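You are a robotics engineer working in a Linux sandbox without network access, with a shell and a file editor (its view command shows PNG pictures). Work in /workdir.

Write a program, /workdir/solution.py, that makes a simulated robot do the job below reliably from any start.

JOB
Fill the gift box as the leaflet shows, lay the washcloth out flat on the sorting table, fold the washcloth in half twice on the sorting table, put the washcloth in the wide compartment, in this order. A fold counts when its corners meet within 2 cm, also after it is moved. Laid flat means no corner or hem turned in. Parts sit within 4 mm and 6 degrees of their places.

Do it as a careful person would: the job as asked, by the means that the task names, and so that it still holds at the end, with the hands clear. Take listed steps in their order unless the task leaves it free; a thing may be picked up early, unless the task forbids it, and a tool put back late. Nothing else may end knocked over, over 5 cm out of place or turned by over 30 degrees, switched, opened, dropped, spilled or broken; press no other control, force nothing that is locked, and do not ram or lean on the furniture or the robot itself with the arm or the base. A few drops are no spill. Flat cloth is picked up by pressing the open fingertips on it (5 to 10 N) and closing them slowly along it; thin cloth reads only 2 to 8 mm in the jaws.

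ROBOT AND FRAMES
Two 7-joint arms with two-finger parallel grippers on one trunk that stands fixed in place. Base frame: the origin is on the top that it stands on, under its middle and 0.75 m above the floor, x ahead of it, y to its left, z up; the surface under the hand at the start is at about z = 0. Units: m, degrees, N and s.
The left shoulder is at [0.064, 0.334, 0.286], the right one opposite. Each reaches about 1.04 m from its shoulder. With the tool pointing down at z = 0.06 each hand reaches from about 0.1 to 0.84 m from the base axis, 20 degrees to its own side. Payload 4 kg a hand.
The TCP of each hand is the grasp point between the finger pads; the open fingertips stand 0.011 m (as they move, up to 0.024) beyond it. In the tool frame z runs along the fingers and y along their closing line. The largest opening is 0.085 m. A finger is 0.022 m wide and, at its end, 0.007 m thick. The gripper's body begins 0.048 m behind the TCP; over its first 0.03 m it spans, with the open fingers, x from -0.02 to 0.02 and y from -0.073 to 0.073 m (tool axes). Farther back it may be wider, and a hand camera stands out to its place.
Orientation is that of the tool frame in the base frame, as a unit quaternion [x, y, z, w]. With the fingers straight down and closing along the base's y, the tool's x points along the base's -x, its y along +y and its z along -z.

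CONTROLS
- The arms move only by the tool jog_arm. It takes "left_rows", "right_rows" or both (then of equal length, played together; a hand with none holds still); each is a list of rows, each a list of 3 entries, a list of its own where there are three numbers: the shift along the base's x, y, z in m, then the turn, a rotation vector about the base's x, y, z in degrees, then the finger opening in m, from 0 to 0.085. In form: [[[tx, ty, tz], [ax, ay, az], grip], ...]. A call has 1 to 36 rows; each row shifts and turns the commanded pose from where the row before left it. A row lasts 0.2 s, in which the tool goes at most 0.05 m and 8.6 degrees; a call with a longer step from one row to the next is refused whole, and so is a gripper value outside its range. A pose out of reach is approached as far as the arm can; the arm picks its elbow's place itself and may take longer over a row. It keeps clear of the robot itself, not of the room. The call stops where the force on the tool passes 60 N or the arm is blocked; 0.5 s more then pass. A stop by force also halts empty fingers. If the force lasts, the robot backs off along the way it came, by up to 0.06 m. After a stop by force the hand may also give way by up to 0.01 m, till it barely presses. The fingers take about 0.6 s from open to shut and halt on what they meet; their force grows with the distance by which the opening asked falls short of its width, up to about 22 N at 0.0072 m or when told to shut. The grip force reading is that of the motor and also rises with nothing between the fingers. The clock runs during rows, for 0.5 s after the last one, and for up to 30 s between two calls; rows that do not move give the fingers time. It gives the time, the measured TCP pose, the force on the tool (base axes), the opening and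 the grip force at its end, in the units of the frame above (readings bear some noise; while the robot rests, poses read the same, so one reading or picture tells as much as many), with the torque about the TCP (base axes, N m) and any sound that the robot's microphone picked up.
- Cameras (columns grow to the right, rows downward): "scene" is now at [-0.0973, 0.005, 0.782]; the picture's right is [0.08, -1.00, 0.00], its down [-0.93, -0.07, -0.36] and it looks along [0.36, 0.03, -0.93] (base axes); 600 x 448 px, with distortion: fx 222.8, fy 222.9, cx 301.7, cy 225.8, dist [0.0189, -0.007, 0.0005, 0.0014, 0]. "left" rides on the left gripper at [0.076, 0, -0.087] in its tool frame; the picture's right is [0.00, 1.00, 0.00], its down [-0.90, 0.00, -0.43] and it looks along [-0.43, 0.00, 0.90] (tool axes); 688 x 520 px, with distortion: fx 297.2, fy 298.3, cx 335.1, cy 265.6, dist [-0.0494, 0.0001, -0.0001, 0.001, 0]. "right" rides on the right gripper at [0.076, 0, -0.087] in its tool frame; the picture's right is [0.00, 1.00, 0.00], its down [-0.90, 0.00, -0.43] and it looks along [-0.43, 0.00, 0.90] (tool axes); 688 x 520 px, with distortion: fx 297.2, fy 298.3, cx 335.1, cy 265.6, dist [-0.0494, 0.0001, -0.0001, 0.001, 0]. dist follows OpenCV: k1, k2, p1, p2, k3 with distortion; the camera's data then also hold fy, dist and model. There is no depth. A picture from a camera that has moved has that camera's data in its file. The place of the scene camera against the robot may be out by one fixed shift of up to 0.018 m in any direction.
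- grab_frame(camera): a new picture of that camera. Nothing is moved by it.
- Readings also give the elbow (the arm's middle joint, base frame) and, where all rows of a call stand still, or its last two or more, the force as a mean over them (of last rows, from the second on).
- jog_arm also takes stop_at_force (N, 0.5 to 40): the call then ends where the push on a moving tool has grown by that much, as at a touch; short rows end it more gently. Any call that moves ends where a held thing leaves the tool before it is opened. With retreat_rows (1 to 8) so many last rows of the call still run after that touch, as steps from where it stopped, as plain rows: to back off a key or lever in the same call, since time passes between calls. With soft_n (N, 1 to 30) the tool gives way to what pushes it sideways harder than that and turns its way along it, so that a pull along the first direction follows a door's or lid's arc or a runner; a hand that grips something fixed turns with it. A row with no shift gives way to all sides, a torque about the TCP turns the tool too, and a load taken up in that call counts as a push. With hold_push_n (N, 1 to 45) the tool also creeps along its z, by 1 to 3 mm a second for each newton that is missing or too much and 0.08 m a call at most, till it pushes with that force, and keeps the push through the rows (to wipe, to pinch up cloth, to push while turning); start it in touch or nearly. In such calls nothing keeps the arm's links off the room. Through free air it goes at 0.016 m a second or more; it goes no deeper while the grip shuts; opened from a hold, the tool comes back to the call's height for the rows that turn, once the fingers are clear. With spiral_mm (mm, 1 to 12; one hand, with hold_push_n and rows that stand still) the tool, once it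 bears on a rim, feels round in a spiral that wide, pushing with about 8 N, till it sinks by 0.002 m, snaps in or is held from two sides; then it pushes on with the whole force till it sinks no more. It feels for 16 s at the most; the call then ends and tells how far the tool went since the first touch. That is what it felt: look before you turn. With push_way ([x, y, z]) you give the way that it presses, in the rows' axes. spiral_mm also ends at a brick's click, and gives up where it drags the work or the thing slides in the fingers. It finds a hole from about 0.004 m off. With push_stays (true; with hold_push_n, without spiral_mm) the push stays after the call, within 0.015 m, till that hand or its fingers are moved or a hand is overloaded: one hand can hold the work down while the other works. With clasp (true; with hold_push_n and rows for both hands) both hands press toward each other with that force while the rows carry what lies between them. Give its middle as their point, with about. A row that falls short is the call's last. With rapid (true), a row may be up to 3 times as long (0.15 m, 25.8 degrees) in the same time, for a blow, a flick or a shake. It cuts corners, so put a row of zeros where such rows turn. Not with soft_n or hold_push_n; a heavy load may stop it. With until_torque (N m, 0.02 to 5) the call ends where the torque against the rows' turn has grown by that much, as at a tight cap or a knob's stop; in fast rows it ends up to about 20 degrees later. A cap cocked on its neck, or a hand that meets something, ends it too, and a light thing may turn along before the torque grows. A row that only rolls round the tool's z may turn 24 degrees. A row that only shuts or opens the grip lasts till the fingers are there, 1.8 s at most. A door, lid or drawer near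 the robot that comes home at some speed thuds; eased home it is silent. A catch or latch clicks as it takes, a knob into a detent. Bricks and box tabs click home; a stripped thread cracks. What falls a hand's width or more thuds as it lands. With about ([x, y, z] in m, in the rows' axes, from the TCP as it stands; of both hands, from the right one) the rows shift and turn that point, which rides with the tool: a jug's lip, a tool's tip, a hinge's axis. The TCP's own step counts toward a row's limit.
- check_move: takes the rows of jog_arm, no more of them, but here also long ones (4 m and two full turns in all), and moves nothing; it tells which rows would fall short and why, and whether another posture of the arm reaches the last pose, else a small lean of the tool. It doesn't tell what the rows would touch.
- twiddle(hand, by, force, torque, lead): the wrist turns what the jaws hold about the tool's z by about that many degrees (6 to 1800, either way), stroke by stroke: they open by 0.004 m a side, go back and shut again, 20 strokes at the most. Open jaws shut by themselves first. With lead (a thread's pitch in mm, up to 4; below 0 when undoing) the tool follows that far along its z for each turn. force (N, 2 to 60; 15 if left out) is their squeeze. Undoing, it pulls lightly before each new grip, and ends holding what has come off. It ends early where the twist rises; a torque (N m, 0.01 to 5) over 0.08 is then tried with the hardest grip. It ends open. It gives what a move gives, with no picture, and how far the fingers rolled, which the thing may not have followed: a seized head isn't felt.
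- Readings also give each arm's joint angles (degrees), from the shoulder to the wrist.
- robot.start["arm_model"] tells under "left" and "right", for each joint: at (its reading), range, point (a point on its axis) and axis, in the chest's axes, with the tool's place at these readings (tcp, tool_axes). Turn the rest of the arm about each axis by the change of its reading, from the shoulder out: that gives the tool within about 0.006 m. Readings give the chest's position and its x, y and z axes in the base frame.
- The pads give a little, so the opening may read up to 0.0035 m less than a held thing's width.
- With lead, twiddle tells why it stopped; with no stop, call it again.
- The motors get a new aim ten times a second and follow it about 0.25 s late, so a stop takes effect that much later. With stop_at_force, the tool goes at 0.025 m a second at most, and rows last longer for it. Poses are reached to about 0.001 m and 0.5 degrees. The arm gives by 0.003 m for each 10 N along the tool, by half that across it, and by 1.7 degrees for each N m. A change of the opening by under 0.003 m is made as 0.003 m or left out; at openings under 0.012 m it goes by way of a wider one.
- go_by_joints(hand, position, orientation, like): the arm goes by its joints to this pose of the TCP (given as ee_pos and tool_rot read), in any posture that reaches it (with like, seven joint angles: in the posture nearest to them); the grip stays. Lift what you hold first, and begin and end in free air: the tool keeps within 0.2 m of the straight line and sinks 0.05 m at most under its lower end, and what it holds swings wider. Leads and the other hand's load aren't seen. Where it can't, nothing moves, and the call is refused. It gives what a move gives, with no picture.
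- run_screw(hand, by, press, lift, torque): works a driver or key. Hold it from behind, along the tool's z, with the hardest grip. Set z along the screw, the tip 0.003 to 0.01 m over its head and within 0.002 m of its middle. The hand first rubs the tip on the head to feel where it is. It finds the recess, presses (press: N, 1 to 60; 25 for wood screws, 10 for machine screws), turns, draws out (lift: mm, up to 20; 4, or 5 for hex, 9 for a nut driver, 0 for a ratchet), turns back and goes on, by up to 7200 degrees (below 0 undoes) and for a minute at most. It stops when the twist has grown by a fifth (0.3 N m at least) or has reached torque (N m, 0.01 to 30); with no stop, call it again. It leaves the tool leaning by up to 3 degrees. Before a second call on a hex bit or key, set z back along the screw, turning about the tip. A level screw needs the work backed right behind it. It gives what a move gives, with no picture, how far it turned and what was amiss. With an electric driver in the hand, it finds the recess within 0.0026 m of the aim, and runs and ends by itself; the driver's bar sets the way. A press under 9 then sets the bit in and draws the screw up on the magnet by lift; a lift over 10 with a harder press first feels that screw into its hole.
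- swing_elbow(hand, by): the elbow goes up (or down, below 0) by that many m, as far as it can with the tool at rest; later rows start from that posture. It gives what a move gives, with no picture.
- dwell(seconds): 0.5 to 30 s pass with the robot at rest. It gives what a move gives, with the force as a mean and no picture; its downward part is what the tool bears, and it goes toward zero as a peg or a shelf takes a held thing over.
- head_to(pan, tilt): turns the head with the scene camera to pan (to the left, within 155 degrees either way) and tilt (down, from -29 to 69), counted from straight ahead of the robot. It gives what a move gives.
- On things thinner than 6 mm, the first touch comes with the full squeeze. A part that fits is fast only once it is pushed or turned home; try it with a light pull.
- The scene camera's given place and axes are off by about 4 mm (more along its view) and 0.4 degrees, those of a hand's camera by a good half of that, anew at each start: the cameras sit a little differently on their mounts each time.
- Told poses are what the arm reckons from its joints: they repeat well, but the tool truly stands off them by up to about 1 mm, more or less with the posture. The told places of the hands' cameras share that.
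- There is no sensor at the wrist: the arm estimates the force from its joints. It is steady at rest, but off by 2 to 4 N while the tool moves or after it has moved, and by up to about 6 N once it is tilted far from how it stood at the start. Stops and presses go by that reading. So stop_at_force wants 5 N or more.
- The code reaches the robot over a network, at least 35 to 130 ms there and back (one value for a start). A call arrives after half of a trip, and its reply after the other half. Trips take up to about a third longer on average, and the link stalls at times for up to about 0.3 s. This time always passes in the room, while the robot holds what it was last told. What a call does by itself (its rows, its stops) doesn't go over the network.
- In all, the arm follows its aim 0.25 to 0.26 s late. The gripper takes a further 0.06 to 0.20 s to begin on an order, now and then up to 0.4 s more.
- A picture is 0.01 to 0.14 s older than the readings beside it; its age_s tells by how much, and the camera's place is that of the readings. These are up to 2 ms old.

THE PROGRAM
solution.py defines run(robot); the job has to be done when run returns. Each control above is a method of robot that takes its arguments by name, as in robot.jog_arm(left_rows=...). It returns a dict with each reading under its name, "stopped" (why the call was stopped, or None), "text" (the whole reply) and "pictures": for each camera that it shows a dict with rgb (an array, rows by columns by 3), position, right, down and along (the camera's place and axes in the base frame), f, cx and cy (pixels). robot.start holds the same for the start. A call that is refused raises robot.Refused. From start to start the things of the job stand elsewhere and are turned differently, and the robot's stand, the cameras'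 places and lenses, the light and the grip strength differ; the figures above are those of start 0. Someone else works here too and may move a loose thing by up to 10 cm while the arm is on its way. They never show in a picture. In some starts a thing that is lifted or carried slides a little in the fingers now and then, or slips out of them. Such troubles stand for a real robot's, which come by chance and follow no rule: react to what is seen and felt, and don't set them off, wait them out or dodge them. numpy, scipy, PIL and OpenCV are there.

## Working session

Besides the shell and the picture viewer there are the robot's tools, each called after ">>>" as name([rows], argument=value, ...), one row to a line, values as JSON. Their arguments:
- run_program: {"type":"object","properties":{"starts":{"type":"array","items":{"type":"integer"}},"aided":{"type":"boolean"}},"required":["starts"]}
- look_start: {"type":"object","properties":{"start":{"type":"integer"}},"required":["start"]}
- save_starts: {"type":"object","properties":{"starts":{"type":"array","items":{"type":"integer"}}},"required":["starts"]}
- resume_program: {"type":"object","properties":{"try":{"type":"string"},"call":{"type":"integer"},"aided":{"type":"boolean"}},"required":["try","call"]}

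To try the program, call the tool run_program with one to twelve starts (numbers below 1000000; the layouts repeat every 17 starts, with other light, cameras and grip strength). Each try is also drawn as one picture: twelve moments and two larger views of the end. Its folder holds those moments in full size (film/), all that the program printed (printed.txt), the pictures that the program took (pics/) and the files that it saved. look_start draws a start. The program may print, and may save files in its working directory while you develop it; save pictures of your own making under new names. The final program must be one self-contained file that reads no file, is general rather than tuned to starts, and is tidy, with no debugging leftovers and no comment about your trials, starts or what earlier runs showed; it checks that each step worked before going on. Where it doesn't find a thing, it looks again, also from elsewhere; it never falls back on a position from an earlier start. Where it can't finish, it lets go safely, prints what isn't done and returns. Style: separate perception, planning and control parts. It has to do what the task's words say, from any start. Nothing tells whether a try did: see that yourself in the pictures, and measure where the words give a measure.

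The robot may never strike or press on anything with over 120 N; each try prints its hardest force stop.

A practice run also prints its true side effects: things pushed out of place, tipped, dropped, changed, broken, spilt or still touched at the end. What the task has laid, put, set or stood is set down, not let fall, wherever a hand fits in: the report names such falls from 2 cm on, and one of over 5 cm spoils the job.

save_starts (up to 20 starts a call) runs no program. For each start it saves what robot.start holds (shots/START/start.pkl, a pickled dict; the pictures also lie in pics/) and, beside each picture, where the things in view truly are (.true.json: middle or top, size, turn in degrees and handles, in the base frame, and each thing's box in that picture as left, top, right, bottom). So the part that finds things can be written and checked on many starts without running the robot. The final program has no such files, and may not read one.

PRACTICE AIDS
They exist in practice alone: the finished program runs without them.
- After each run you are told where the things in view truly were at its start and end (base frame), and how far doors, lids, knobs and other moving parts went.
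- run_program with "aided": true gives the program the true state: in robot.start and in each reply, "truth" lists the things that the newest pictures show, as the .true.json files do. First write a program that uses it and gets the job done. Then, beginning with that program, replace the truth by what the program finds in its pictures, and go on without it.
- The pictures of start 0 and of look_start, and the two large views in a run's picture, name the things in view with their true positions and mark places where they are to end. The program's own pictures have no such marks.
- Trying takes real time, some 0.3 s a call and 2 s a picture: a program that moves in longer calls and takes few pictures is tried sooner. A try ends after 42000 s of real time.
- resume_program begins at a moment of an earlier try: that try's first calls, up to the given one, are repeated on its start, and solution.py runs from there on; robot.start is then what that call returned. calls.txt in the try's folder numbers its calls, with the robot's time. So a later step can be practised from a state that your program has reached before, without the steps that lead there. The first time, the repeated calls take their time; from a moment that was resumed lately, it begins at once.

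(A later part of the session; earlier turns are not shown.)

>>> run_program(starts=[113,114,115,116,117,118,119,120], aided=true)

```text
start 113: the program ran to its end; ended at 268 s after 136 calls; force stops 0; side effects: none; picture: runs/046_start113/film.png
truly, at the start (base frame, m): long strip middle [0.566, -0.481, 0.028], turned -45.0 degrees; short strip middle [0.495, -0.552, 0.028], turned -45.0 degrees; short strip middle [0.53, -0.516, 0.028], turned -45.0 degrees; pink jar middle [0.453, -0.598, 0.04], turned -7.0 degrees; yellow jar middle [0.453, -0.704, 0.04], turned -57.0 degrees; green jar middle [0.4, -0.544, 0.04], turned -32.0 degrees; purple jar middle [0.346, -0.598, 0.04], turned -107.0 degrees; orange jar middle [0.525, -0.655, 0.04], turned -140.0 degrees; blue jar middle [0.4, -0.651, 0.04], turned -82.0 degrees; washcloth middle [0.112, -0.118, 0.021], its own corners [[0.148, -0.15, 0.003], [0.105, -0.043, 0.007], [0.041, -0.136, 0.032], [0.122, -0.224, 0.003]], 28% lying open; sorting table top [0.362, -0.189, 0.0], turned -45.0 degrees; wide compartment top [0.365, -0.381, 0.01], turned -45.0 degrees; gift leaflet middle [0.394, -0.023, 0.133], turned -41.0 degrees; gift box middle [0.327, -0.419, 0.031], turned -45.0 degrees
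truly, at the end (base frame, m): long strip middle [0.566, -0.481, 0.028], turned -45.0 degrees; short strip middle [0.495, -0.552, 0.028], turned -45.0 degrees; short strip middle [0.53, -0.516, 0.028], turned -45.0 degrees; pink jar middle [0.453, -0.598, 0.04], turned -7.0 degrees; yellow jar middle [0.453, -0.704, 0.04], turned -57.0 degrees; green jar middle [0.4, -0.544, 0.04], turned -32.0 degrees; purple jar middle [0.346, -0.598, 0.04], turned -107.0 degrees; orange jar middle [0.525, -0.655, 0.04], turned -140.0 degrees; blue jar middle [0.4, -0.651, 0.04], turned -82.0 degrees; washcloth middle [0.354, -0.389, 0.023], its own corners [[0.265, -0.372, 0.017], [0.271, -0.38, 0.014], [0.274, -0.374, 0.038], [0.266, -0.364, 0.018]], 27% lying open; sorting table top [0.362, -0.189, 0.0], turned -45.0 degrees; wide compartment top [0.365, -0.381, 0.01], turned -45.0 degrees; gift box middle [0.327, -0.419, 0.031], turned -45.0 degrees; gift board middle [0.407, -0.499, 0.01], turned -45.0 degrees; gift leaflet middle [0.394, -0.023, 0.133], turned -41.0 degrees; right drawer of the table middle [0.451, -0.525, -0.095], slid to 0.0 (shut 0.0, open 0.31)
truly, parts that move: right drawer of the table slides from 0 (shut) to 310 (open) mm: 0 at the start, 0 to 0 on the way, 0 at the end

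start 114: the program ran to its end; ended at 238 s after 126 calls; force stops 0; side effects: none; picture: runs/046_start114/film.png
truly, at the start (base frame, m): long strip middle [0.566, -0.481, 0.028], turned -45.0 degrees; short strip middle [0.495, -0.551, 0.028], turned -45.0 degrees; short strip middle [0.531, -0.516, 0.028], turned -45.0 degrees; pink jar middle [0.453, -0.597, 0.04], turned -7.0 degrees; yellow jar middle [0.444, -0.74, 0.04], turned 160.0 degrees; green jar middle [0.4, -0.544, 0.04], turned -32.0 degrees; purple jar middle [0.347, -0.598, 0.04], turned -107.0 degrees; orange jar middle [0.507, -0.65, 0.04], turned 18.0 degrees; blue jar middle [0.4, -0.651, 0.04], turned -82.0 degrees; washcloth middle [0.127, -0.142, 0.024], its own corners [[0.15, -0.178, 0.003], [0.137, -0.063, 0.009], [0.148, -0.159, 0.062], [0.085, -0.244, 0.003]], 25% lying open; sorting table top [0.362, -0.189, 0.0], turned -45.0 degrees; wide compartment top [0.365, -0.381, 0.01], turned -45.0 degrees; gift leaflet middle [0.398, -0.046, 0.133], turned -53.0 degrees; gift board middle [0.407, -0.498, 0.01], turned -45.0 degrees; gift box middle [0.328, -0.419, 0.031], turned -45.0 degrees; teal t-shirt middle [0.607, -0.788, 0.037], its own corners (two of the hem, then the upper outer ends) [[0.662, -0.845, 0.002], [0.603, -0.801, 0.001], [0.638, -0.688, 0.001], [0.586, -0.885, 0.001]], the middle of its top edge [0.557, -0.72, 0.005], 19% lying open
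truly, at the end (base frame, m): long strip middle [0.566, -0.481, 0.028], turned -45.0 degrees; short strip middle [0.495, -0.551, 0.028], turned -45.0 degrees; short strip middle [0.531, -0.516, 0.028], turned -45.0 degrees; pink jar middle [0.453, -0.597, 0.04], turned -7.0 degrees; yellow jar middle [0.444, -0.74, 0.04], turned 160.0 degrees; green jar middle [0.4, -0.544, 0.04], turned -32.0 degrees; purple jar middle [0.347, -0.598, 0.04], turned -107.0 degrees; orange jar middle [0.507, -0.65, 0.04], turned 18.0 degrees; blue jar middle [0.4, -0.651, 0.04], turned -82.0 degrees; washcloth middle [0.364, -0.391, 0.022], its own corners [[0.291, -0.425, 0.013], [0.274, -0.369, 0.013], [0.27, -0.366, 0.019], [0.276, -0.378, 0.027]], 29% lying open; sorting table top [0.362, -0.189, 0.0], turned -45.0 degrees; wide compartment top [0.365, -0.381, 0.01], turned -45.0 degrees; gift box middle [0.328, -0.419, 0.031], turned -45.0 degrees; gift board middle [0.407, -0.498, 0.01], turned -45.0 degrees; gift leaflet middle [0.412, -0.035, 0.133], turned -52.0 degrees; right drawer of the table middle [0.451, -0.525, -0.095], slid to 0.0 (shut 0.0, open 0.31)
truly, parts that move: right drawer of the table slides from 0 (shut) to 310 (open) mm: 0 at the start, 0 to 0 on the way, 0 at the end

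start 115: the program ran to its end; ended at 345 s after 180 calls; force stops 0; side effects: none; picture: runs/046_start115/film.png
truly, at the start (base frame, m): long strip middle [0.566, -0.481, 0.028], turned -45.0 degrees; short strip middle [0.495, -0.551, 0.028], turned -45.0 degrees; short strip middle [0.531, -0.516, 0.028], turned -45.0 degrees; pink jar middle [0.453, -0.597, 0.04], turned -7.0 degrees; yellow jar middle [0.463, -0.733, 0.04], turned 175.0 degrees; green jar middle [0.4, -0.544, 0.04], turned -32.0 degrees; purple jar middle [0.347, -0.598, 0.04], turned -107.0 degrees; orange jar middle [0.507, -0.65, 0.04], turned 18.0 degrees; blue jar middle [0.4, -0.651, 0.04], turned -82.0 degrees; washcloth middle [0.051, -0.156, 0.02], its own corners [[0.089, -0.192, 0.003], [0.041, -0.083, 0.004], [-0.072, -0.096, 0.009], [0.063, -0.267, 0.003]], 34% lying open; sorting table top [0.362, -0.189, 0.0], turned -45.0 degrees; wide compartment top [0.365, -0.381, 0.01], turned -45.0 degrees; gift leaflet middle [0.384, -0.025, 0.133], turned -39.0 degrees; gift box middle [0.328, -0.419, 0.031], turned -45.0 degrees; gift board middle [0.407, -0.498, 0.01], turned -45.0 degrees
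truly, at the end (base frame, m): long strip middle [0.566, -0.481, 0.028], turned -45.0 degrees; short strip middle [0.495, -0.551, 0.028], turned -45.0 degrees; short strip middle [0.531, -0.516, 0.028], turned -45.0 degrees; pink jar middle [0.453, -0.597, 0.04], turned -7.0 degrees; yellow jar middle [0.463, -0.733, 0.04], turned 175.0 degrees; green jar middle [0.4, -0.544, 0.04], turned -32.0 degrees; purple jar middle [0.347, -0.598, 0.04], turned -107.0 degrees; orange jar middle [0.507, -0.65, 0.04], turned 18.0 degrees; blue jar middle [0.4, -0.651, 0.04], turned -82.0 degrees; washcloth middle [0.188, -0.162, 0.003], its own corners [[0.371, -0.132, 0.003], [0.158, 0.021, 0.015], [0.003, -0.189, 0.003], [0.22, -0.346, 0.01]], 100% lying open; sorting table top [0.362, -0.189, 0.0], turned -45.0 degrees; wide compartment top [0.365, -0.381, 0.01], turned -45.0 degrees; gift leaflet middle [0.396, -0.014, 0.133], turned -41.0 degrees; gift board middle [0.407, -0.498, 0.01], turned -45.0 degrees; gift box middle [0.328, -0.419, 0.031], turned -45.0 degrees; left drawer of the table middle [0.027, -0.1, -0.095], slid to 0.0 (shut 0.0, open 0.31)
truly, parts that move: left drawer of the table slides from 0 (shut) to 310 (open) mm: 0 at the start, 0 to 0 on the way, 0 at the end

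start 116: the program ran to its end; ended at 385 s after 204 calls; force stops 0; side effects: none; picture: runs/046_start116/film.png
truly, at the start (base frame, m): long strip middle [0.566, -0.481, 0.028], turned -45.0 degrees; short strip middle [0.495, -0.551, 0.028], turned -45.0 degrees; short strip middle [0.531, -0.516, 0.028], turned -45.0 degrees; pink jar middle [0.443, -0.591, 0.04], turned -44.0 degrees; yellow jar middle [0.465, -0.754, 0.037], turned -105.0 degrees; green jar middle [0.388, -0.539, 0.04], turned 53.0 degrees; purple jar middle [0.347, -0.598, 0.04], turned -107.0 degrees; orange jar middle [0.507, -0.65, 0.04], turned 18.0 degrees; blue jar middle [0.4, -0.651, 0.04], turned -82.0 degrees; washcloth middle [0.119, -0.148, 0.022], its own corners [[0.148, -0.187, 0.003], [0.133, -0.07, 0.007], [0.044, -0.151, 0.035], [0.115, -0.256, 0.003]], 30% lying open; sorting table top [0.362, -0.189, 0.0], turned -45.0 degrees; wide compartment top [0.365, -0.381, 0.01], turned -45.0 degrees; gift leaflet middle [0.446, -0.11, 0.133], turned -56.0 degrees; gift box middle [0.328, -0.419, 0.031], turned -45.0 degrees; gift board middle [0.407, -0.498, 0.01], turned -45.0 degrees
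truly, at the end (base frame, m): long strip middle [0.566, -0.481, 0.028], turned -45.0 degrees; short strip middle [0.495, -0.551, 0.028], turned -45.0 degrees; short strip middle [0.531, -0.516, 0.028], turned -45.0 degrees; pink jar middle [0.443, -0.591, 0.04], turned -44.0 degrees; yellow jar middle [0.465, -0.754, 0.037], turned -105.0 degrees; green jar middle [0.388, -0.539, 0.04], turned 53.0 degrees; purple jar middle [0.347, -0.598, 0.04], turned -107.0 degrees; orange jar middle [0.507, -0.65, 0.04], turned 18.0 degrees; blue jar middle [0.4, -0.651, 0.04], turned -82.0 degrees; washcloth middle [0.368, -0.393, 0.023], its own corners [[0.275, -0.374, 0.025], [0.298, -0.428, 0.013], [0.284, -0.357, 0.013], [0.273, -0.376, 0.013]], 28% lying open; sorting table top [0.362, -0.189, 0.0], turned -45.0 degrees; wide compartment top [0.365, -0.381, 0.01], turned -45.0 degrees; gift box middle [0.328, -0.419, 0.031], turned -45.0 degrees; gift board middle [0.407, -0.498, 0.01], turned -45.0 degrees; gift leaflet middle [0.459, -0.103, 0.133], turned -56.0 degrees; right drawer of the table middle [0.451, -0.525, -0.095], slid to 0.0 (shut 0.0, open 0.31)
truly, parts that move: right drawer of the table slides from 0 (shut) to 310 (open) mm: 0 at the start, 0 to 0 on the way, 0 at the end

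start 117: the program ran to its end; ended at 459 s after 227 calls; force stops 0; side effects: none; picture: runs/046_start117/film.png
truly, at the start (base frame, m): long strip middle [0.566, -0.481, 0.028], turned -45.0 degrees; short strip middle [0.495, -0.551, 0.028], turned -45.0 degrees; short strip middle [0.531, -0.516, 0.028], turned -45.0 degrees; pink jar middle [0.453, -0.597, 0.04], turned -7.0 degrees; yellow jar middle [0.468, -0.726, 0.04], turned 151.0 degrees; green jar middle [0.4, -0.544, 0.04], turned -32.0 degrees; purple jar middle [0.347, -0.598, 0.04], turned -107.0 degrees; orange jar middle [0.507, -0.65, 0.04], turned 18.0 degrees; blue jar middle [0.4, -0.651, 0.04], turned -82.0 degrees; washcloth middle [0.074, -0.16, 0.022], its own corners [[0.108, -0.195, 0.003], [0.073, -0.082, 0.006], [0.002, -0.173, 0.032], [0.076, -0.266, 0.003]], 29% lying open; sorting table top [0.362, -0.189, 0.0], turned -45.0 degrees; wide compartment top [0.365, -0.381, 0.01], turned -45.0 degrees; gift leaflet middle [0.462, -0.073, 0.133], turned -45.0 degrees; gift board middle [0.407, -0.498, 0.01], turned -45.0 degrees; gift box middle [0.328, -0.419, 0.031], turned -45.0 degrees; teal t-shirt middle [0.607, -0.788, 0.037], its own corners (two of the hem, then the upper outer ends) [[0.662, -0.845, 0.002], [0.603, -0.801, 0.001], [0.638, -0.688, 0.001], [0.586, -0.885, 0.001]], the middle of its top edge [0.557, -0.72, 0.005], 19% lying open
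truly, at the end (base frame, m): long strip middle [0.566, -0.481, 0.028], turned -45.0 degrees; short strip middle [0.495, -0.551, 0.028], turned -45.0 degrees; short strip middle [0.531, -0.516, 0.028], turned -45.0 degrees; pink jar middle [0.453, -0.597, 0.04], turned -7.0 degrees; yellow jar middle [0.468, -0.726, 0.04], turned 151.0 degrees; green jar middle [0.4, -0.544, 0.04], turned -32.0 degrees; purple jar middle [0.347, -0.598, 0.04], turned -107.0 degrees; orange jar middle [0.507, -0.65, 0.04], turned 18.0 degrees; blue jar middle [0.4, -0.651, 0.04], turned -82.0 degrees; washcloth middle [0.355, -0.395, 0.024], its own corners [[0.268, -0.376, 0.021], [0.267, -0.382, 0.017], [0.278, -0.386, 0.039], [0.271, -0.368, 0.023]], 26% lying open; sorting table top [0.362, -0.189, 0.0], turned -45.0 degrees; wide compartment top [0.365, -0.381, 0.01], turned -45.0 degrees; gift box middle [0.328, -0.419, 0.031], turned -45.0 degrees; gift board middle [0.407, -0.498, 0.01], turned -45.0 degrees; gift leaflet middle [0.462, -0.073, 0.133], turned -45.0 degrees; right drawer of the table middle [0.451, -0.525, -0.095], slid to 0.0 (shut 0.0, open 0.31)
truly, parts that move: right drawer of the table slides from 0 (shut) to 310 (open) mm: 0 at the start, 0 to 0 on the way, 0 at the end

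start 118: the program ran to its end; ended at 220 s after 115 calls; force stops 0; side effects: none; picture: runs/046_start118/film.png
truly, at the start (base frame, m): long strip middle [0.566, -0.481, 0.028], turned -45.0 degrees; short strip middle [0.495, -0.552, 0.028], turned -45.0 degrees; short strip middle [0.53, -0.516, 0.028], turned -45.0 degrees; pink jar middle [0.453, -0.598, 0.04], turned -7.0 degrees; yellow jar middle [0.441, -0.737, 0.04], turned -15.0 degrees; green jar middle [0.4, -0.544, 0.04], turned -32.0 degrees; purple jar middle [0.333, -0.623, 0.04], turned -76.0 degrees; orange jar middle [0.54, -0.656, 0.04], turned 41.0 degrees; blue jar middle [0.386, -0.677, 0.04], turned 130.0 degrees; washcloth middle [0.128, -0.146, 0.021], its own corners [[0.155, -0.189, 0.003], [0.143, -0.074, 0.003], [0.061, -0.136, 0.031], [0.096, -0.255, 0.003]], 29% lying open; sorting table top [0.362, -0.189, 0.0], turned -45.0 degrees; wide compartment top [0.365, -0.381, 0.01], turned -45.0 degrees; gift leaflet middle [0.407, -0.04, 0.133], turned -58.0 degrees; gift board middle [0.407, -0.499, 0.01], turned -45.0 degrees; gift box middle [0.327, -0.419, 0.031], turned -45.0 degrees
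truly, at the end (base frame, m): long strip middle [0.566, -0.481, 0.028], turned -45.0 degrees; short strip middle [0.495, -0.552, 0.028], turned -45.0 degrees; short strip middle [0.53, -0.516, 0.028], turned -45.0 degrees; pink jar middle [0.453, -0.598, 0.04], turned -7.0 degrees; yellow jar middle [0.441, -0.737, 0.04], turned -15.0 degrees; green jar middle [0.4, -0.544, 0.04], turned -32.0 degrees; purple jar middle [0.333, -0.623, 0.04], turned -76.0 degrees; orange jar middle [0.54, -0.656, 0.04], turned 41.0 degrees; blue jar middle [0.386, -0.677, 0.04], turned 130.0 degrees; washcloth middle [0.364, -0.395, 0.023], its own corners [[0.274, -0.382, 0.013], [0.295, -0.426, 0.02], [0.279, -0.37, 0.03], [0.265, -0.374, 0.019]], 29% lying open; sorting table top [0.362, -0.189, 0.0], turned -45.0 degrees; wide compartment top [0.365, -0.381, 0.01], turned -45.0 degrees; gift box middle [0.327, -0.419, 0.031], turned -45.0 degrees; gift board middle [0.407, -0.499, 0.01], turned -45.0 degrees; gift leaflet middle [0.416, -0.034, 0.133], turned -57.0 degrees; right drawer of the table middle [0.451, -0.525, -0.095], slid to 0.0 (shut 0.0, open 0.31)
truly, parts that move: right drawer of the table slides from 0 (shut) to 310 (open) mm: 0 at the start, 0 to 0 on the way, 0 at the end

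start 119: the program ran to its end; ended at 619 s after 324 calls; force stops 0; side effects: none; picture: runs/046_start119/film.png
truly, at the start (base frame, m): long strip middle [0.566, -0.481, 0.028], turned -45.0 degrees; short strip middle [0.495, -0.551, 0.028], turned -45.0 degrees; short strip middle [0.531, -0.516, 0.028], turned -45.0 degrees; pink jar middle [0.453, -0.597, 0.04], turned -7.0 degrees; yellow jar middle [0.417, -0.743, 0.037], turned 25.0 degrees; green jar middle [0.4, -0.544, 0.04], turned -32.0 degrees; purple jar middle [0.347, -0.598, 0.04], turned -107.0 degrees; orange jar middle [0.54, -0.68, 0.037], turned 95.0 degrees; blue jar middle [0.4, -0.651, 0.04], turned -82.0 degrees; washcloth middle [0.089, -0.157, 0.021], its own corners [[0.121, -0.195, 0.003], [0.082, -0.085, 0.005], [0.023, -0.172, 0.03], [0.092, -0.267, 0.003]], 28% lying open; sorting table top [0.362, -0.189, 0.0], turned -45.0 degrees; wide compartment top [0.365, -0.381, 0.01], turned -45.0 degrees; gift leaflet middle [0.389, -0.051, 0.133], turned -35.0 degrees
truly, at the end (base frame, m): long strip middle [0.566, -0.481, 0.028], turned -45.0 degrees; short strip middle [0.495, -0.551, 0.028], turned -45.0 degrees; short strip middle [0.531, -0.516, 0.028], turned -45.0 degrees; pink jar middle [0.453, -0.597, 0.04], turned -7.0 degrees; green jar middle [0.4, -0.544, 0.04], turned -32.0 degrees; orange jar middle [0.54, -0.68, 0.037], turned 95.0 degrees; washcloth middle [0.189, -0.099, 0.007], its own corners [[0.042, -0.086, 0.003], [0.048, -0.076, 0.016], [0.26, -0.221, 0.009], [0.264, -0.227, 0.003]], 52% lying open; sorting table top [0.362, -0.189, 0.0], turned -45.0 degrees; wide compartment top [0.365, -0.381, 0.01], turned -45.0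 degrees; gift leaflet middle [0.411, -0.027, 0.133], turned -39.0 degrees; gift box middle [0.328, -0.419, 0.031], turned -45.0 degrees; gift board middle [0.407, -0.498, 0.01], turned -45.0 degrees

start 120: the program ran to its end; ended at 930 s after 476 calls; force stops 0; side effects: none; picture: runs/046_start120/film.png
truly, at the start (base frame, m): long strip middle [0.566, -0.481, 0.028], turned -45.0 degrees; short strip middle [0.495, -0.551, 0.028], turned -45.0 degrees; short strip middle [0.531, -0.516, 0.028], turned -45.0 degrees; pink jar middle [0.453, -0.597, 0.04], turned -7.0 degrees; yellow jar middle [0.435, -0.718, 0.04], turned 44.0 degrees; green jar middle [0.4, -0.544, 0.04], turned -32.0 degrees; purple jar middle [0.347, -0.598, 0.04], turned -107.0 degrees; orange jar middle [0.539, -0.65, 0.04], turned -29.0 degrees; blue jar middle [0.4, -0.651, 0.04], turned -82.0 degrees; washcloth middle [0.146, -0.147, 0.02], its own corners [[0.178, -0.186, 0.003], [0.157, -0.073, 0.005], [0.041, -0.063, 0.007], [0.15, -0.263, 0.003]], 34% lying open; sorting table top [0.362, -0.189, 0.0], turned -45.0 degrees; wide compartment top [0.365, -0.381, 0.01], turned -45.0 degrees; gift leaflet middle [0.466, -0.08, 0.133], turned -48.0 degrees; gift board middle [0.407, -0.498, 0.01], turned -45.0 degrees
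truly, at the end (base frame, m): long strip middle [0.566, -0.481, 0.028], turned -45.0 degrees; short strip middle [0.495, -0.551, 0.028], turned -45.0 degrees; short strip middle [0.531, -0.516, 0.028], turned -45.0 degrees; green jar middle [0.4, -0.544, 0.04], turned -32.0 degrees; washcloth middle [0.175, -0.126, 0.008], its own corners [[0.334, -0.158, 0.005], [0.109, -0.299, 0.003], [0.089, -0.104, 0.003], [0.225, 0.03, 0.005]], 76% lying open; sorting table top [0.362, -0.189, 0.0], turned -45.0 degrees; wide compartment top [0.365, -0.381, 0.01], turned -45.0 degrees; gift leaflet middle [0.466, -0.08, 0.133], turned -48.0 degrees; gift box middle [0.328, -0.419, 0.031], turned -45.0 degrees; gift board middle [0.407, -0.498, 0.01], turned -45.0 degrees
```

```bash
cd /workdir; for s in 113 114 115 116; do echo "== $s"; grep -v -E "^\[[0-9]+\] (box|  strip|lane)" runs/046_start$s/log.txt | sed -E "s/np.float64//g; s/\('open ([0-9.]+) top [0-9.]+', .*\]\]\)/open \1/" | cut -c1-250; done
```

```text
== 113
[7] survey t 30.8 area 0.29 flat False open 0.28
[8]   pinched left z 0.0077 op 0.0043 gf 45.0 lean [0. 0. 0.] c2:25mm
[9]  trail length 0.281 held c2:28mm end c0:25mm flaw 0.5
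[10]   pinched left z 0.0076 op 0.0035 gf 44.7 lean [ 0. -0.  0.] c0:20mm
[11]  trail length 0.293 held c0:22mm end c2:37mm flaw 0.7
[12]   pinched left z 0.0085 op 0.0035 gf 44.5 lean [ 0. -0.  0.] c2:28mm
[13]  trail length 0.241 held c2:25mm end c0:2mm flaw 0.4
[13]    elbow right 0.308 -> 0.038 [-107.8, 53.5, -100.4, 90.6, 53.1, 98.2, -33.9] [-77.7, 17.7, -19.8, 91.5, 6.2, 72.0, 11.8] [0.672, -0.318, 0.281]
[14]   pinched left z 0.0055 op 0.0023 gf 44.7 lean [-0.  0.  0.] c0:25mm
[15]  trail length 0.342 held c0:1mm end c2:4mm flaw 0.2
[16]   pinched right z 0.0087 op 0.0066 gf 7.3 lean [0. 4. 0.] c2:52mm
[17]    hang open 0.28 [[0.123, 0.119, 0.3], [0.373, 0.133, 0.297]]
[18]    apex [0.238, 0.061, 0.004] len 0.195 ang 93 flaw 0.3 c3:3mm
[19]    jog right t 162.2 [0.236, 0.053, 0.039] goal [0.236, 0.052, 0.012] yaw 145/145 F [1.6 0.2 0.4] op 0.0374 the right arm fell short
[19]      ['right hand out of reach, approached as far as the arm can: row 1 (row 1: the arm would meet the other arm; short by 0.011 m and 0.0 degrees)']
[19]   pinched right z 0.0175 op 0.0023 gf 44.9 lean [ 7. -8.  0.] c3:27mm
[19]  felt 0.2460 {'left': (138.5597617021736), 'right': (138.5597617021736)} True
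[19]  felt 0.2495 {'left': (-41.44023829782641), 'right': (138.5597617021736)} True
[19]    elbow right 0.109 -> 0.042 [-99.3, 24.4, -53.1, 91.3, 20.1, 74.4, -1.9] [-79.5, 17.8, -22.5, 91.8, 7.1, 71.7, 10.7] [0.672, -0.317, 0.28]
[20] survey t 197.6 area 1.02 flat True open 1.00
[21]   pinched left z 0.0051 op 0.0023 gf 44.5 lean [0. 0. 0.] c0:26mm
[22]   pinched right z 0.0040 op 0.0027 gf 45.0 lean [ 0. -0.  0.] c3:26mm
[23]    lower left [0.099, -0.021, 0.004] expected [0.086, -0.038, 0.0] flaw 0.1 c1:3mm
[24]    lower right [0.364, 0.003, 0.004] expected [0.349, -0.022, 0.0] flaw 0.2 c2:4mm
[24]   tips [[0.102, 0.001, 0.015], [0.338, 0.021, 0.015]]
[25]   FOLD rect [0.2781 0.1338] area 0.0355 ('gap3d 0.022 xy 0.015 top 0.020', [[0.095, -0.023, 0.014], [0.101, -0.019, 0.007], [0.368, 0.01, 0.003], [0.354, 0.006, 0.02]])
[26]   pinched left z 0.0056 op 0.0066 gf 24.3 lean [-8.  6.  0.] c3:51mm
[27]    lower left [0.194, -0.012, 0.004] expected [0.189, -0.01, 0.0] flaw 0.3 c0:11mm
[27]   edge yaw -43.02330779977845 -38.94400331712133
[27]   tip [0.233, 0.034, 0.025]
[28]   FOLD rect [0.1431 0.1343] area 0.0180 ('gap3d 0.028 xy 0.017 top 0.035', [[0.204, -0.016, 0.009], [0.209, -0.013, 0.004], [0.203, -0.011, 0.031], [0.192, -0.016, 0.009]])
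[29]   pinched left z 0.0116 op 0.0066 gf 36.6 lean [ 14. -14.   0.] c1:55mm
[29]   up 0.0066
[30]   STOWED ('gap3d 0.025 xy 0.017 top 0.048', [[0.45, -0.076, 0.017], [0.46, -0.077, 0.014], [0.458, -0.071, 0.038], [0.445, -0.069, 0.018]]) [[-0.076, -0.012, 0.017], [-0.066, -0.013, 0.014], [-0.068, -0.007, 0.038], [-0.081, -0.005, 0.018]]
[30] end 268.2
== 114
[8] survey t 42.9 area 0.26 flat False open 0.25
[9]   pinched left z 0.0161 op 0.0057 gf 2.8 lean [ 0. -0.  0.] c1:13mm
[10]  trail length 0.251 held c2:50mm end c0:47mm flaw 0.3
[11]   pinched left z 0.0098 op 0.004 gf 3.3 lean [-0.  0.  0.] c0:27mm
[12]  trail length 0.272 held c3:105mm end c1:4mm flaw 0.7
[13]   pinched left z 0.0060 op 0.0023 gf 25.0 lean [ 0. -0.  0.] c1:25mm
[14]  trail length 0.347 held c1:6mm end c3:18mm flaw 0.4
[15]   pinched right z 0.0043 op 0.0057 gf 4.7 lean [-0.  0.  0.] c3:63mm
[16]    hang open 0.34 [[0.162, 0.152, 0.3], [0.409, 0.12, 0.299]]
[17]    apex [0.28, 0.099, 0.004] len 0.226 ang 91 flaw 0.2 c2:1mm
[18]   pinched right z 0.0051 op 0.0027 gf 25.0 lean [ 0. -0.  0.] c2:25mm
[18]  felt 0.2497 {'left': (127.51919320054739), 'right': (127.51919320054742)} True
[18]  felt 0.2550 {'left': (-52.48080679945261), 'right': (127.51919320054742)} True
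[19] survey t 174.6 area 1.02 flat True open 1.00
[20]   pinched left z 0.0050 op 0.0057 gf 4.3 lean [ 0. -0.  0.] c1:28mm
[21]   pinched right z 0.0048 op 0.0027 gf 25.1 lean [-0.  0.  0.] c2:23mm
[22]    lower left [0.094, 0.003, 0.004] expected [0.084, -0.004, 0.0] flaw 0.3 c0:1mm
[23]    lower right [0.359, -0.032, 0.004] expected [0.346, -0.039, 0.0] flaw 0.3 c3:1mm
[23]   tips [[0.103, 0.023, 0.015], [0.337, -0.008, 0.016]]
[24]   FOLD rect [0.2753 0.1326] area 0.0349 ('gap3d 0.015 xy 0.008 top 0.020', [[0.096, 0.003, 0.003], [0.094, 0.011, 0.016], [0.351, -0.03, 0.011], [0.359, -0.031, 0.003]])
[25]   pinched left z 0.0056 op 0.0076 gf 17.1 lean [-6.  8.  0.] c2:49mm
[26]    lower left [0.191, 0.002, 0.004] expected [0.183, -0.004, 0.0] flaw 1.3 c1:12mm
[26]   edge yaw -76.36816182243012 -54.399761216936
[26]   tip [0.249, 0.019, 0.027]
[27]   FOLD rect [0.1421 0.1365] area 0.0179 ('gap3d 0.027 xy 0.019 top 0.043', [[0.194, -0.007, 0.003], [0.194, 0.001, 0.01], [0.187, 0.011, 0.017], [0.198, 0.001, 0.028]])
[28]   pinched left z 0.0115 op 0.0137 gf 24.4 lean [  4. -20.   0.] c3:54mm
[28]   up 0.0076
[29]   STOWED ('gap3d 0.062 xy 0.062 top 0.042', [[0.506, -0.095, 0.013], [0.455, -0.067, 0.013], [0.45, -0.068, 0.019], [0.462, -0.072, 0.027]]) [[-0.022, -0.03, 0.013], [-0.074, -0.002, 0.013], [-0.079, -0.003, 0.019], [-0.066, -0.007, 0.027]]
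[29] end 238.4
== 115
[8] survey t 42.2 area 0.35 flat False open 0.34
[9]   pinched left z 0.0051 op 0.002 gf 42.8 lean [0. 0. 0.] c2:25mm
[10]  trail length 0.343 held c2:3mm end c0:34mm flaw 0.6
[11]   pinched right z 0.0065 op 0.0068 gf 24.5 lean [-5. -0.  0.] c0:51mm
[11] Flattening starts over: the cloth slipped out of the fingers
[12] survey t 87.7 area 0.39 flat False open 0.35
[13]   pinched left z 0.0058 op 0.0048 gf 10.2 lean [ 0. -0.  0.] c1:27mm
[14]  trail length 0.305 held c1:8mm end c3:2mm flaw 0.4
[15]   pinched left z 0.0080 op 0.0044 gf 7.5 lean [ 0. -0.  0.] c3:25mm
[16]  trail length 0.352 held c3:1mm end c1:2mm flaw 0.3
[17]   pinched right z 0.0040 op 0.0052 gf 8.4 lean [-0.  0.  0.] c1:80mm
[18]    hang open 0.37 [[0.107, 0.122, 0.3], [0.355, 0.137, 0.298]]
[19]    apex [0.238, 0.083, 0.004] len 0.219 ang 92 flaw 0.3 c0:1mm
[20]   pinched right z 0.0052 op 0.002 gf 42.8 lean [ 0. -0.  0.] c0:25mm
[20] Flattening starts over: the cloth slipped out of the fingers
[20]    jog left t 173.3 [0.143, 0.029, 0.064] goal [0.143, 0.029, 0.063] yaw 158/158 F [-0.4 -0.7 -1.1] op 0.0024 stopped in row 10 (right hand): the held thing left the tool; the commanded pose is now the measured one
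[20]    elbow right 0.090 -> 0.066 [-25.6, 21.0, 52.8, 93.4, -17.3, 74.5, 36.3] [-31.9, 18.7, 42.5, 93.4, -13.1, 73.0, 31.7] [0.672, -0.319, 0.281]
[21] survey t 184.6 area 0.32 flat False open 0.32
[22]   pinched left z 0.0071 op 0.004 gf 12.8 lean [0. 0. 0.] c3:25mm
[23]  trail length 0.287 held c3:0mm end c1:3mm flaw 0.6
[24]   pinched left z 0.0080 op 0.0 gf 33.5 lean [ 0. -0.  0.] c2:21mm
[24]   pinched left z 0.0054 op 0.0056 gf 8.9 lean [-6. -2.  0.] c2:21mm
[25]  trail length 0.355 held c1:3mm end c3:2mm flaw 0.6
[26]   pinched right z 0.0045 op 0.0048 gf 9.3 lean [ 0. -0.  0.] c3:79mm
[27]    hang open 0.32 [[0.107, 0.123, 0.3], [0.356, 0.136, 0.298]]
[28]    apex [0.293, 0.084, 0.004] len 0.252 ang 109 flaw 1.1 c0:24mm
[29]   pinched right z 0.0057 op 0.0072 gf 5.7 lean [ 0. -0.  0.] c0:7mm
[29]  felt 0.2319 {'left': (138.60573023163457), 'right': (138.60573023163457)} True
[29]  felt 0.2573 {'left': (-41.39426976836543), 'right': (138.60573023163457)} True
[30] survey t 293.3 area 1.00 flat False open 0.98
[31]   pinched left z 0.0048 op 0.0032 gf 12.8 lean [0. 0. 0.] c1:19mm
[32]   pinched right z 0.0066 op 0.004 gf 43.0 lean [ 0. -0.  0.] c0:15mm
[32]  felt 0.2475 {'left': (-41.39426976836542), 'right': (138.60573023163462)} True
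[32]    elbow right 0.086 -> 0.063 [-25.7, 20.2, 51.6, 93.9, -16.5, 73.7, 35.4] [-32.5, 18.2, 41.3, 93.7, -12.6, 72.6, 31.1] [0.671, -0.318, 0.28]
[33] survey t 332.9 area 1.02 flat True open 1.00
[33] Folding starts over: the far corners are out of reach
[34] survey t 337.6 area 1.02 flat True open 1.00
[34] Folding starts over: the far corners are out of reach
[35] survey t 341.6 area 1.02 flat True open 1.00
[35] Folding starts over: the far corners are out of reach
[35] FAILED the washcloth is not folded and packed
[35] end 344.7
== 116
[8] survey t 47.2 area 0.30 flat False open 0.30
[9]   pinched left z 0.0075 op 0.0048 gf 30.0 lean [0. 0. 0.] c2:24mm
[10]  trail length 0.292 held c2:28mm end c0:16mm flaw 0.3
[11]   pinched left z 0.0066 op 0.0043 gf 30.4 lean [ 0. -0.  0.] c0:22mm
[12]  trail length 0.321 held c0:12mm end c2:4mm flaw 0.9
[13]   pinched right z 0.0067 op 0.0041 gf 29.6 lean [-0.  0.  0.] c2:86mm
[14]    hang open 0.26 [[0.149, 0.143, 0.3], [0.399, 0.119, 0.297]]
[15]    apex [0.251, 0.092, 0.004] len 0.211 ang 90 flaw 0.3 c3:1mm
[16]   pinched right z 0.0043 op 0.0056 gf 5.0 lean [ 0. -0.  0.] c3:26mm
[16] Flattening starts over: the cloth slipped out of the fingers
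[17] survey t 141.5 area 0.29 flat False open 0.29
[18]   pinched left z 0.0050 op 0.0024 gf 30.2 lean [ 0. -0.  0.] c0:27mm
[18]    jog left t 153.4 [0.34, 0.107, 0.39] goal [0.36, 0.105, 0.409] yaw 88/84 F [-0.5  1.8  0.1] op 0.0 stopped in row 15 (left hand): the held thing left the tool; the commanded pose is now the measured one
[18] Flattening starts over: stopped in row 15 (left hand): the held thing left the tool; the commanded pose is now the measured one
[20] survey t 163.0 area 0.38 flat False open 0.37
[21]   pinched left z 0.0055 op 0.0024 gf 29.7 lean [0. 0. 0.] c2:27mm
[22]  trail length 0.358 held c2:1mm end c0:2mm flaw 0.3
[23]   pinched right z 0.0041 op 0.0064 gf 7.2 lean [ 0. -0.  0.] c0:50mm
[24]    hang open 0.29 [[0.15, 0.143, 0.301], [0.398, 0.12, 0.298]]
[25]    apex [0.274, 0.066, 0.004] len 0.207 ang 108 flaw 1.0 c1:3mm
[26]   pinched right z 0.0067 op 0.0056 gf 6.2 lean [-6.  1.  0.] c1:29mm
[26]  felt 0.2109 {'left': (129.6661883858173), 'right': (129.66618838581724)} True
[26]  felt 0.2269 {'left': (-50.3338116141827), 'right': (129.66618838581724)} True
[27] survey t 242.0 area 0.55 flat False open 0.55
[28]   pinched left z 0.0060 op 0.0028 gf 29.5 lean [ 0. -0.  0.] c2:24mm
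[29]   pinched right z 0.0053 op 0.0048 gf 3.2 lean [-0.  0.  0.] c1:22mm
[29]  felt 0.2397 {'left': (-50.33381161418271), 'right': (129.6661883858173)} True
[30] survey t 280.1 area 0.95 flat False open 0.94
[31]   pinched left z 0.0054 op 0.0036 gf 3.9 lean [ 0. -0.  0.] c2:26mm
[32]   pinched right z 0.0046 op 0.0041 gf 29.5 lean [-0.  0.  0.] c3:25mm
[32]  felt 0.2492 {'left': (-50.33381161418269), 'right': (129.6661883858173)} True
[33] survey t 318.8 area 1.02 flat True open 1.00
[34]   pinched left z 0.0048 op 0.0036 gf 6.5 lean [0. 0. 0.] c2:28mm
[35]   pinched right z 0.0045 op 0.0052 gf 4.4 lean [-0.  0.  0.] c3:24mm
[36]    lower left [0.077, -0.001, 0.004] expected [0.082, -0.016, 0.0] flaw 0.3 c1:0mm
[37]    lower right [0.344, -0.031, 0.004] expected [0.345, -0.041, 0.0] flaw 0.3 c0:1mm
[37]   tips [[0.085, 0.018, 0.016], [0.319, -0.007, 0.016]]
[38]   FOLD rect [0.2743 0.1358] area 0.0352 ('gap3d 0.029 xy 0.019 top 0.025', [[0.344, -0.021, 0.003], [0.076, -0.006, 0.003], [0.07, -0.001, 0.009], [0.325, -0.023, 0.025]])
[39]   pinched left z 0.0055 op 0.0069 gf 21.4 lean [-7.  8.  0.] c3:52mm
[40]    lower left [0.173, -0.007, 0.004] expected [0.166, -0.006, 0.0] flaw 1.1 c2:7mm
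[40]   edge yaw -56.04882733508526 -48.71009943734208
[40]   tip [0.222, 0.029, 0.026]
[41]   FOLD rect [0.1398 0.1338] area 0.0175 ('gap3d 0.023 xy 0.009 top 0.032', [[0.177, -0.011, 0.025], [0.182, -0.014, 0.003], [0.177, -0.007, 0.008], [0.173, -0.013, 0.004]])
[42]   pinched left z 0.0116 op 0.012 gf 28.5 lean [ 11. -16.   0.] c2:53mm
[42]   up 0.0108
[43]   STOWED ('gap3d 0.072 xy 0.072 top 0.048', [[0.459, -0.07, 0.025], [0.513, -0.092, 0.013], [0.453, -0.052, 0.013], [0.459, -0.073, 0.013]]) [[-0.069, -0.005, 0.025], [-0.015, -0.027, 0.013], [-0.075, 0.013, 0.013], [-0.069, -0.008, 0.013]]
[43] end 385.3
```

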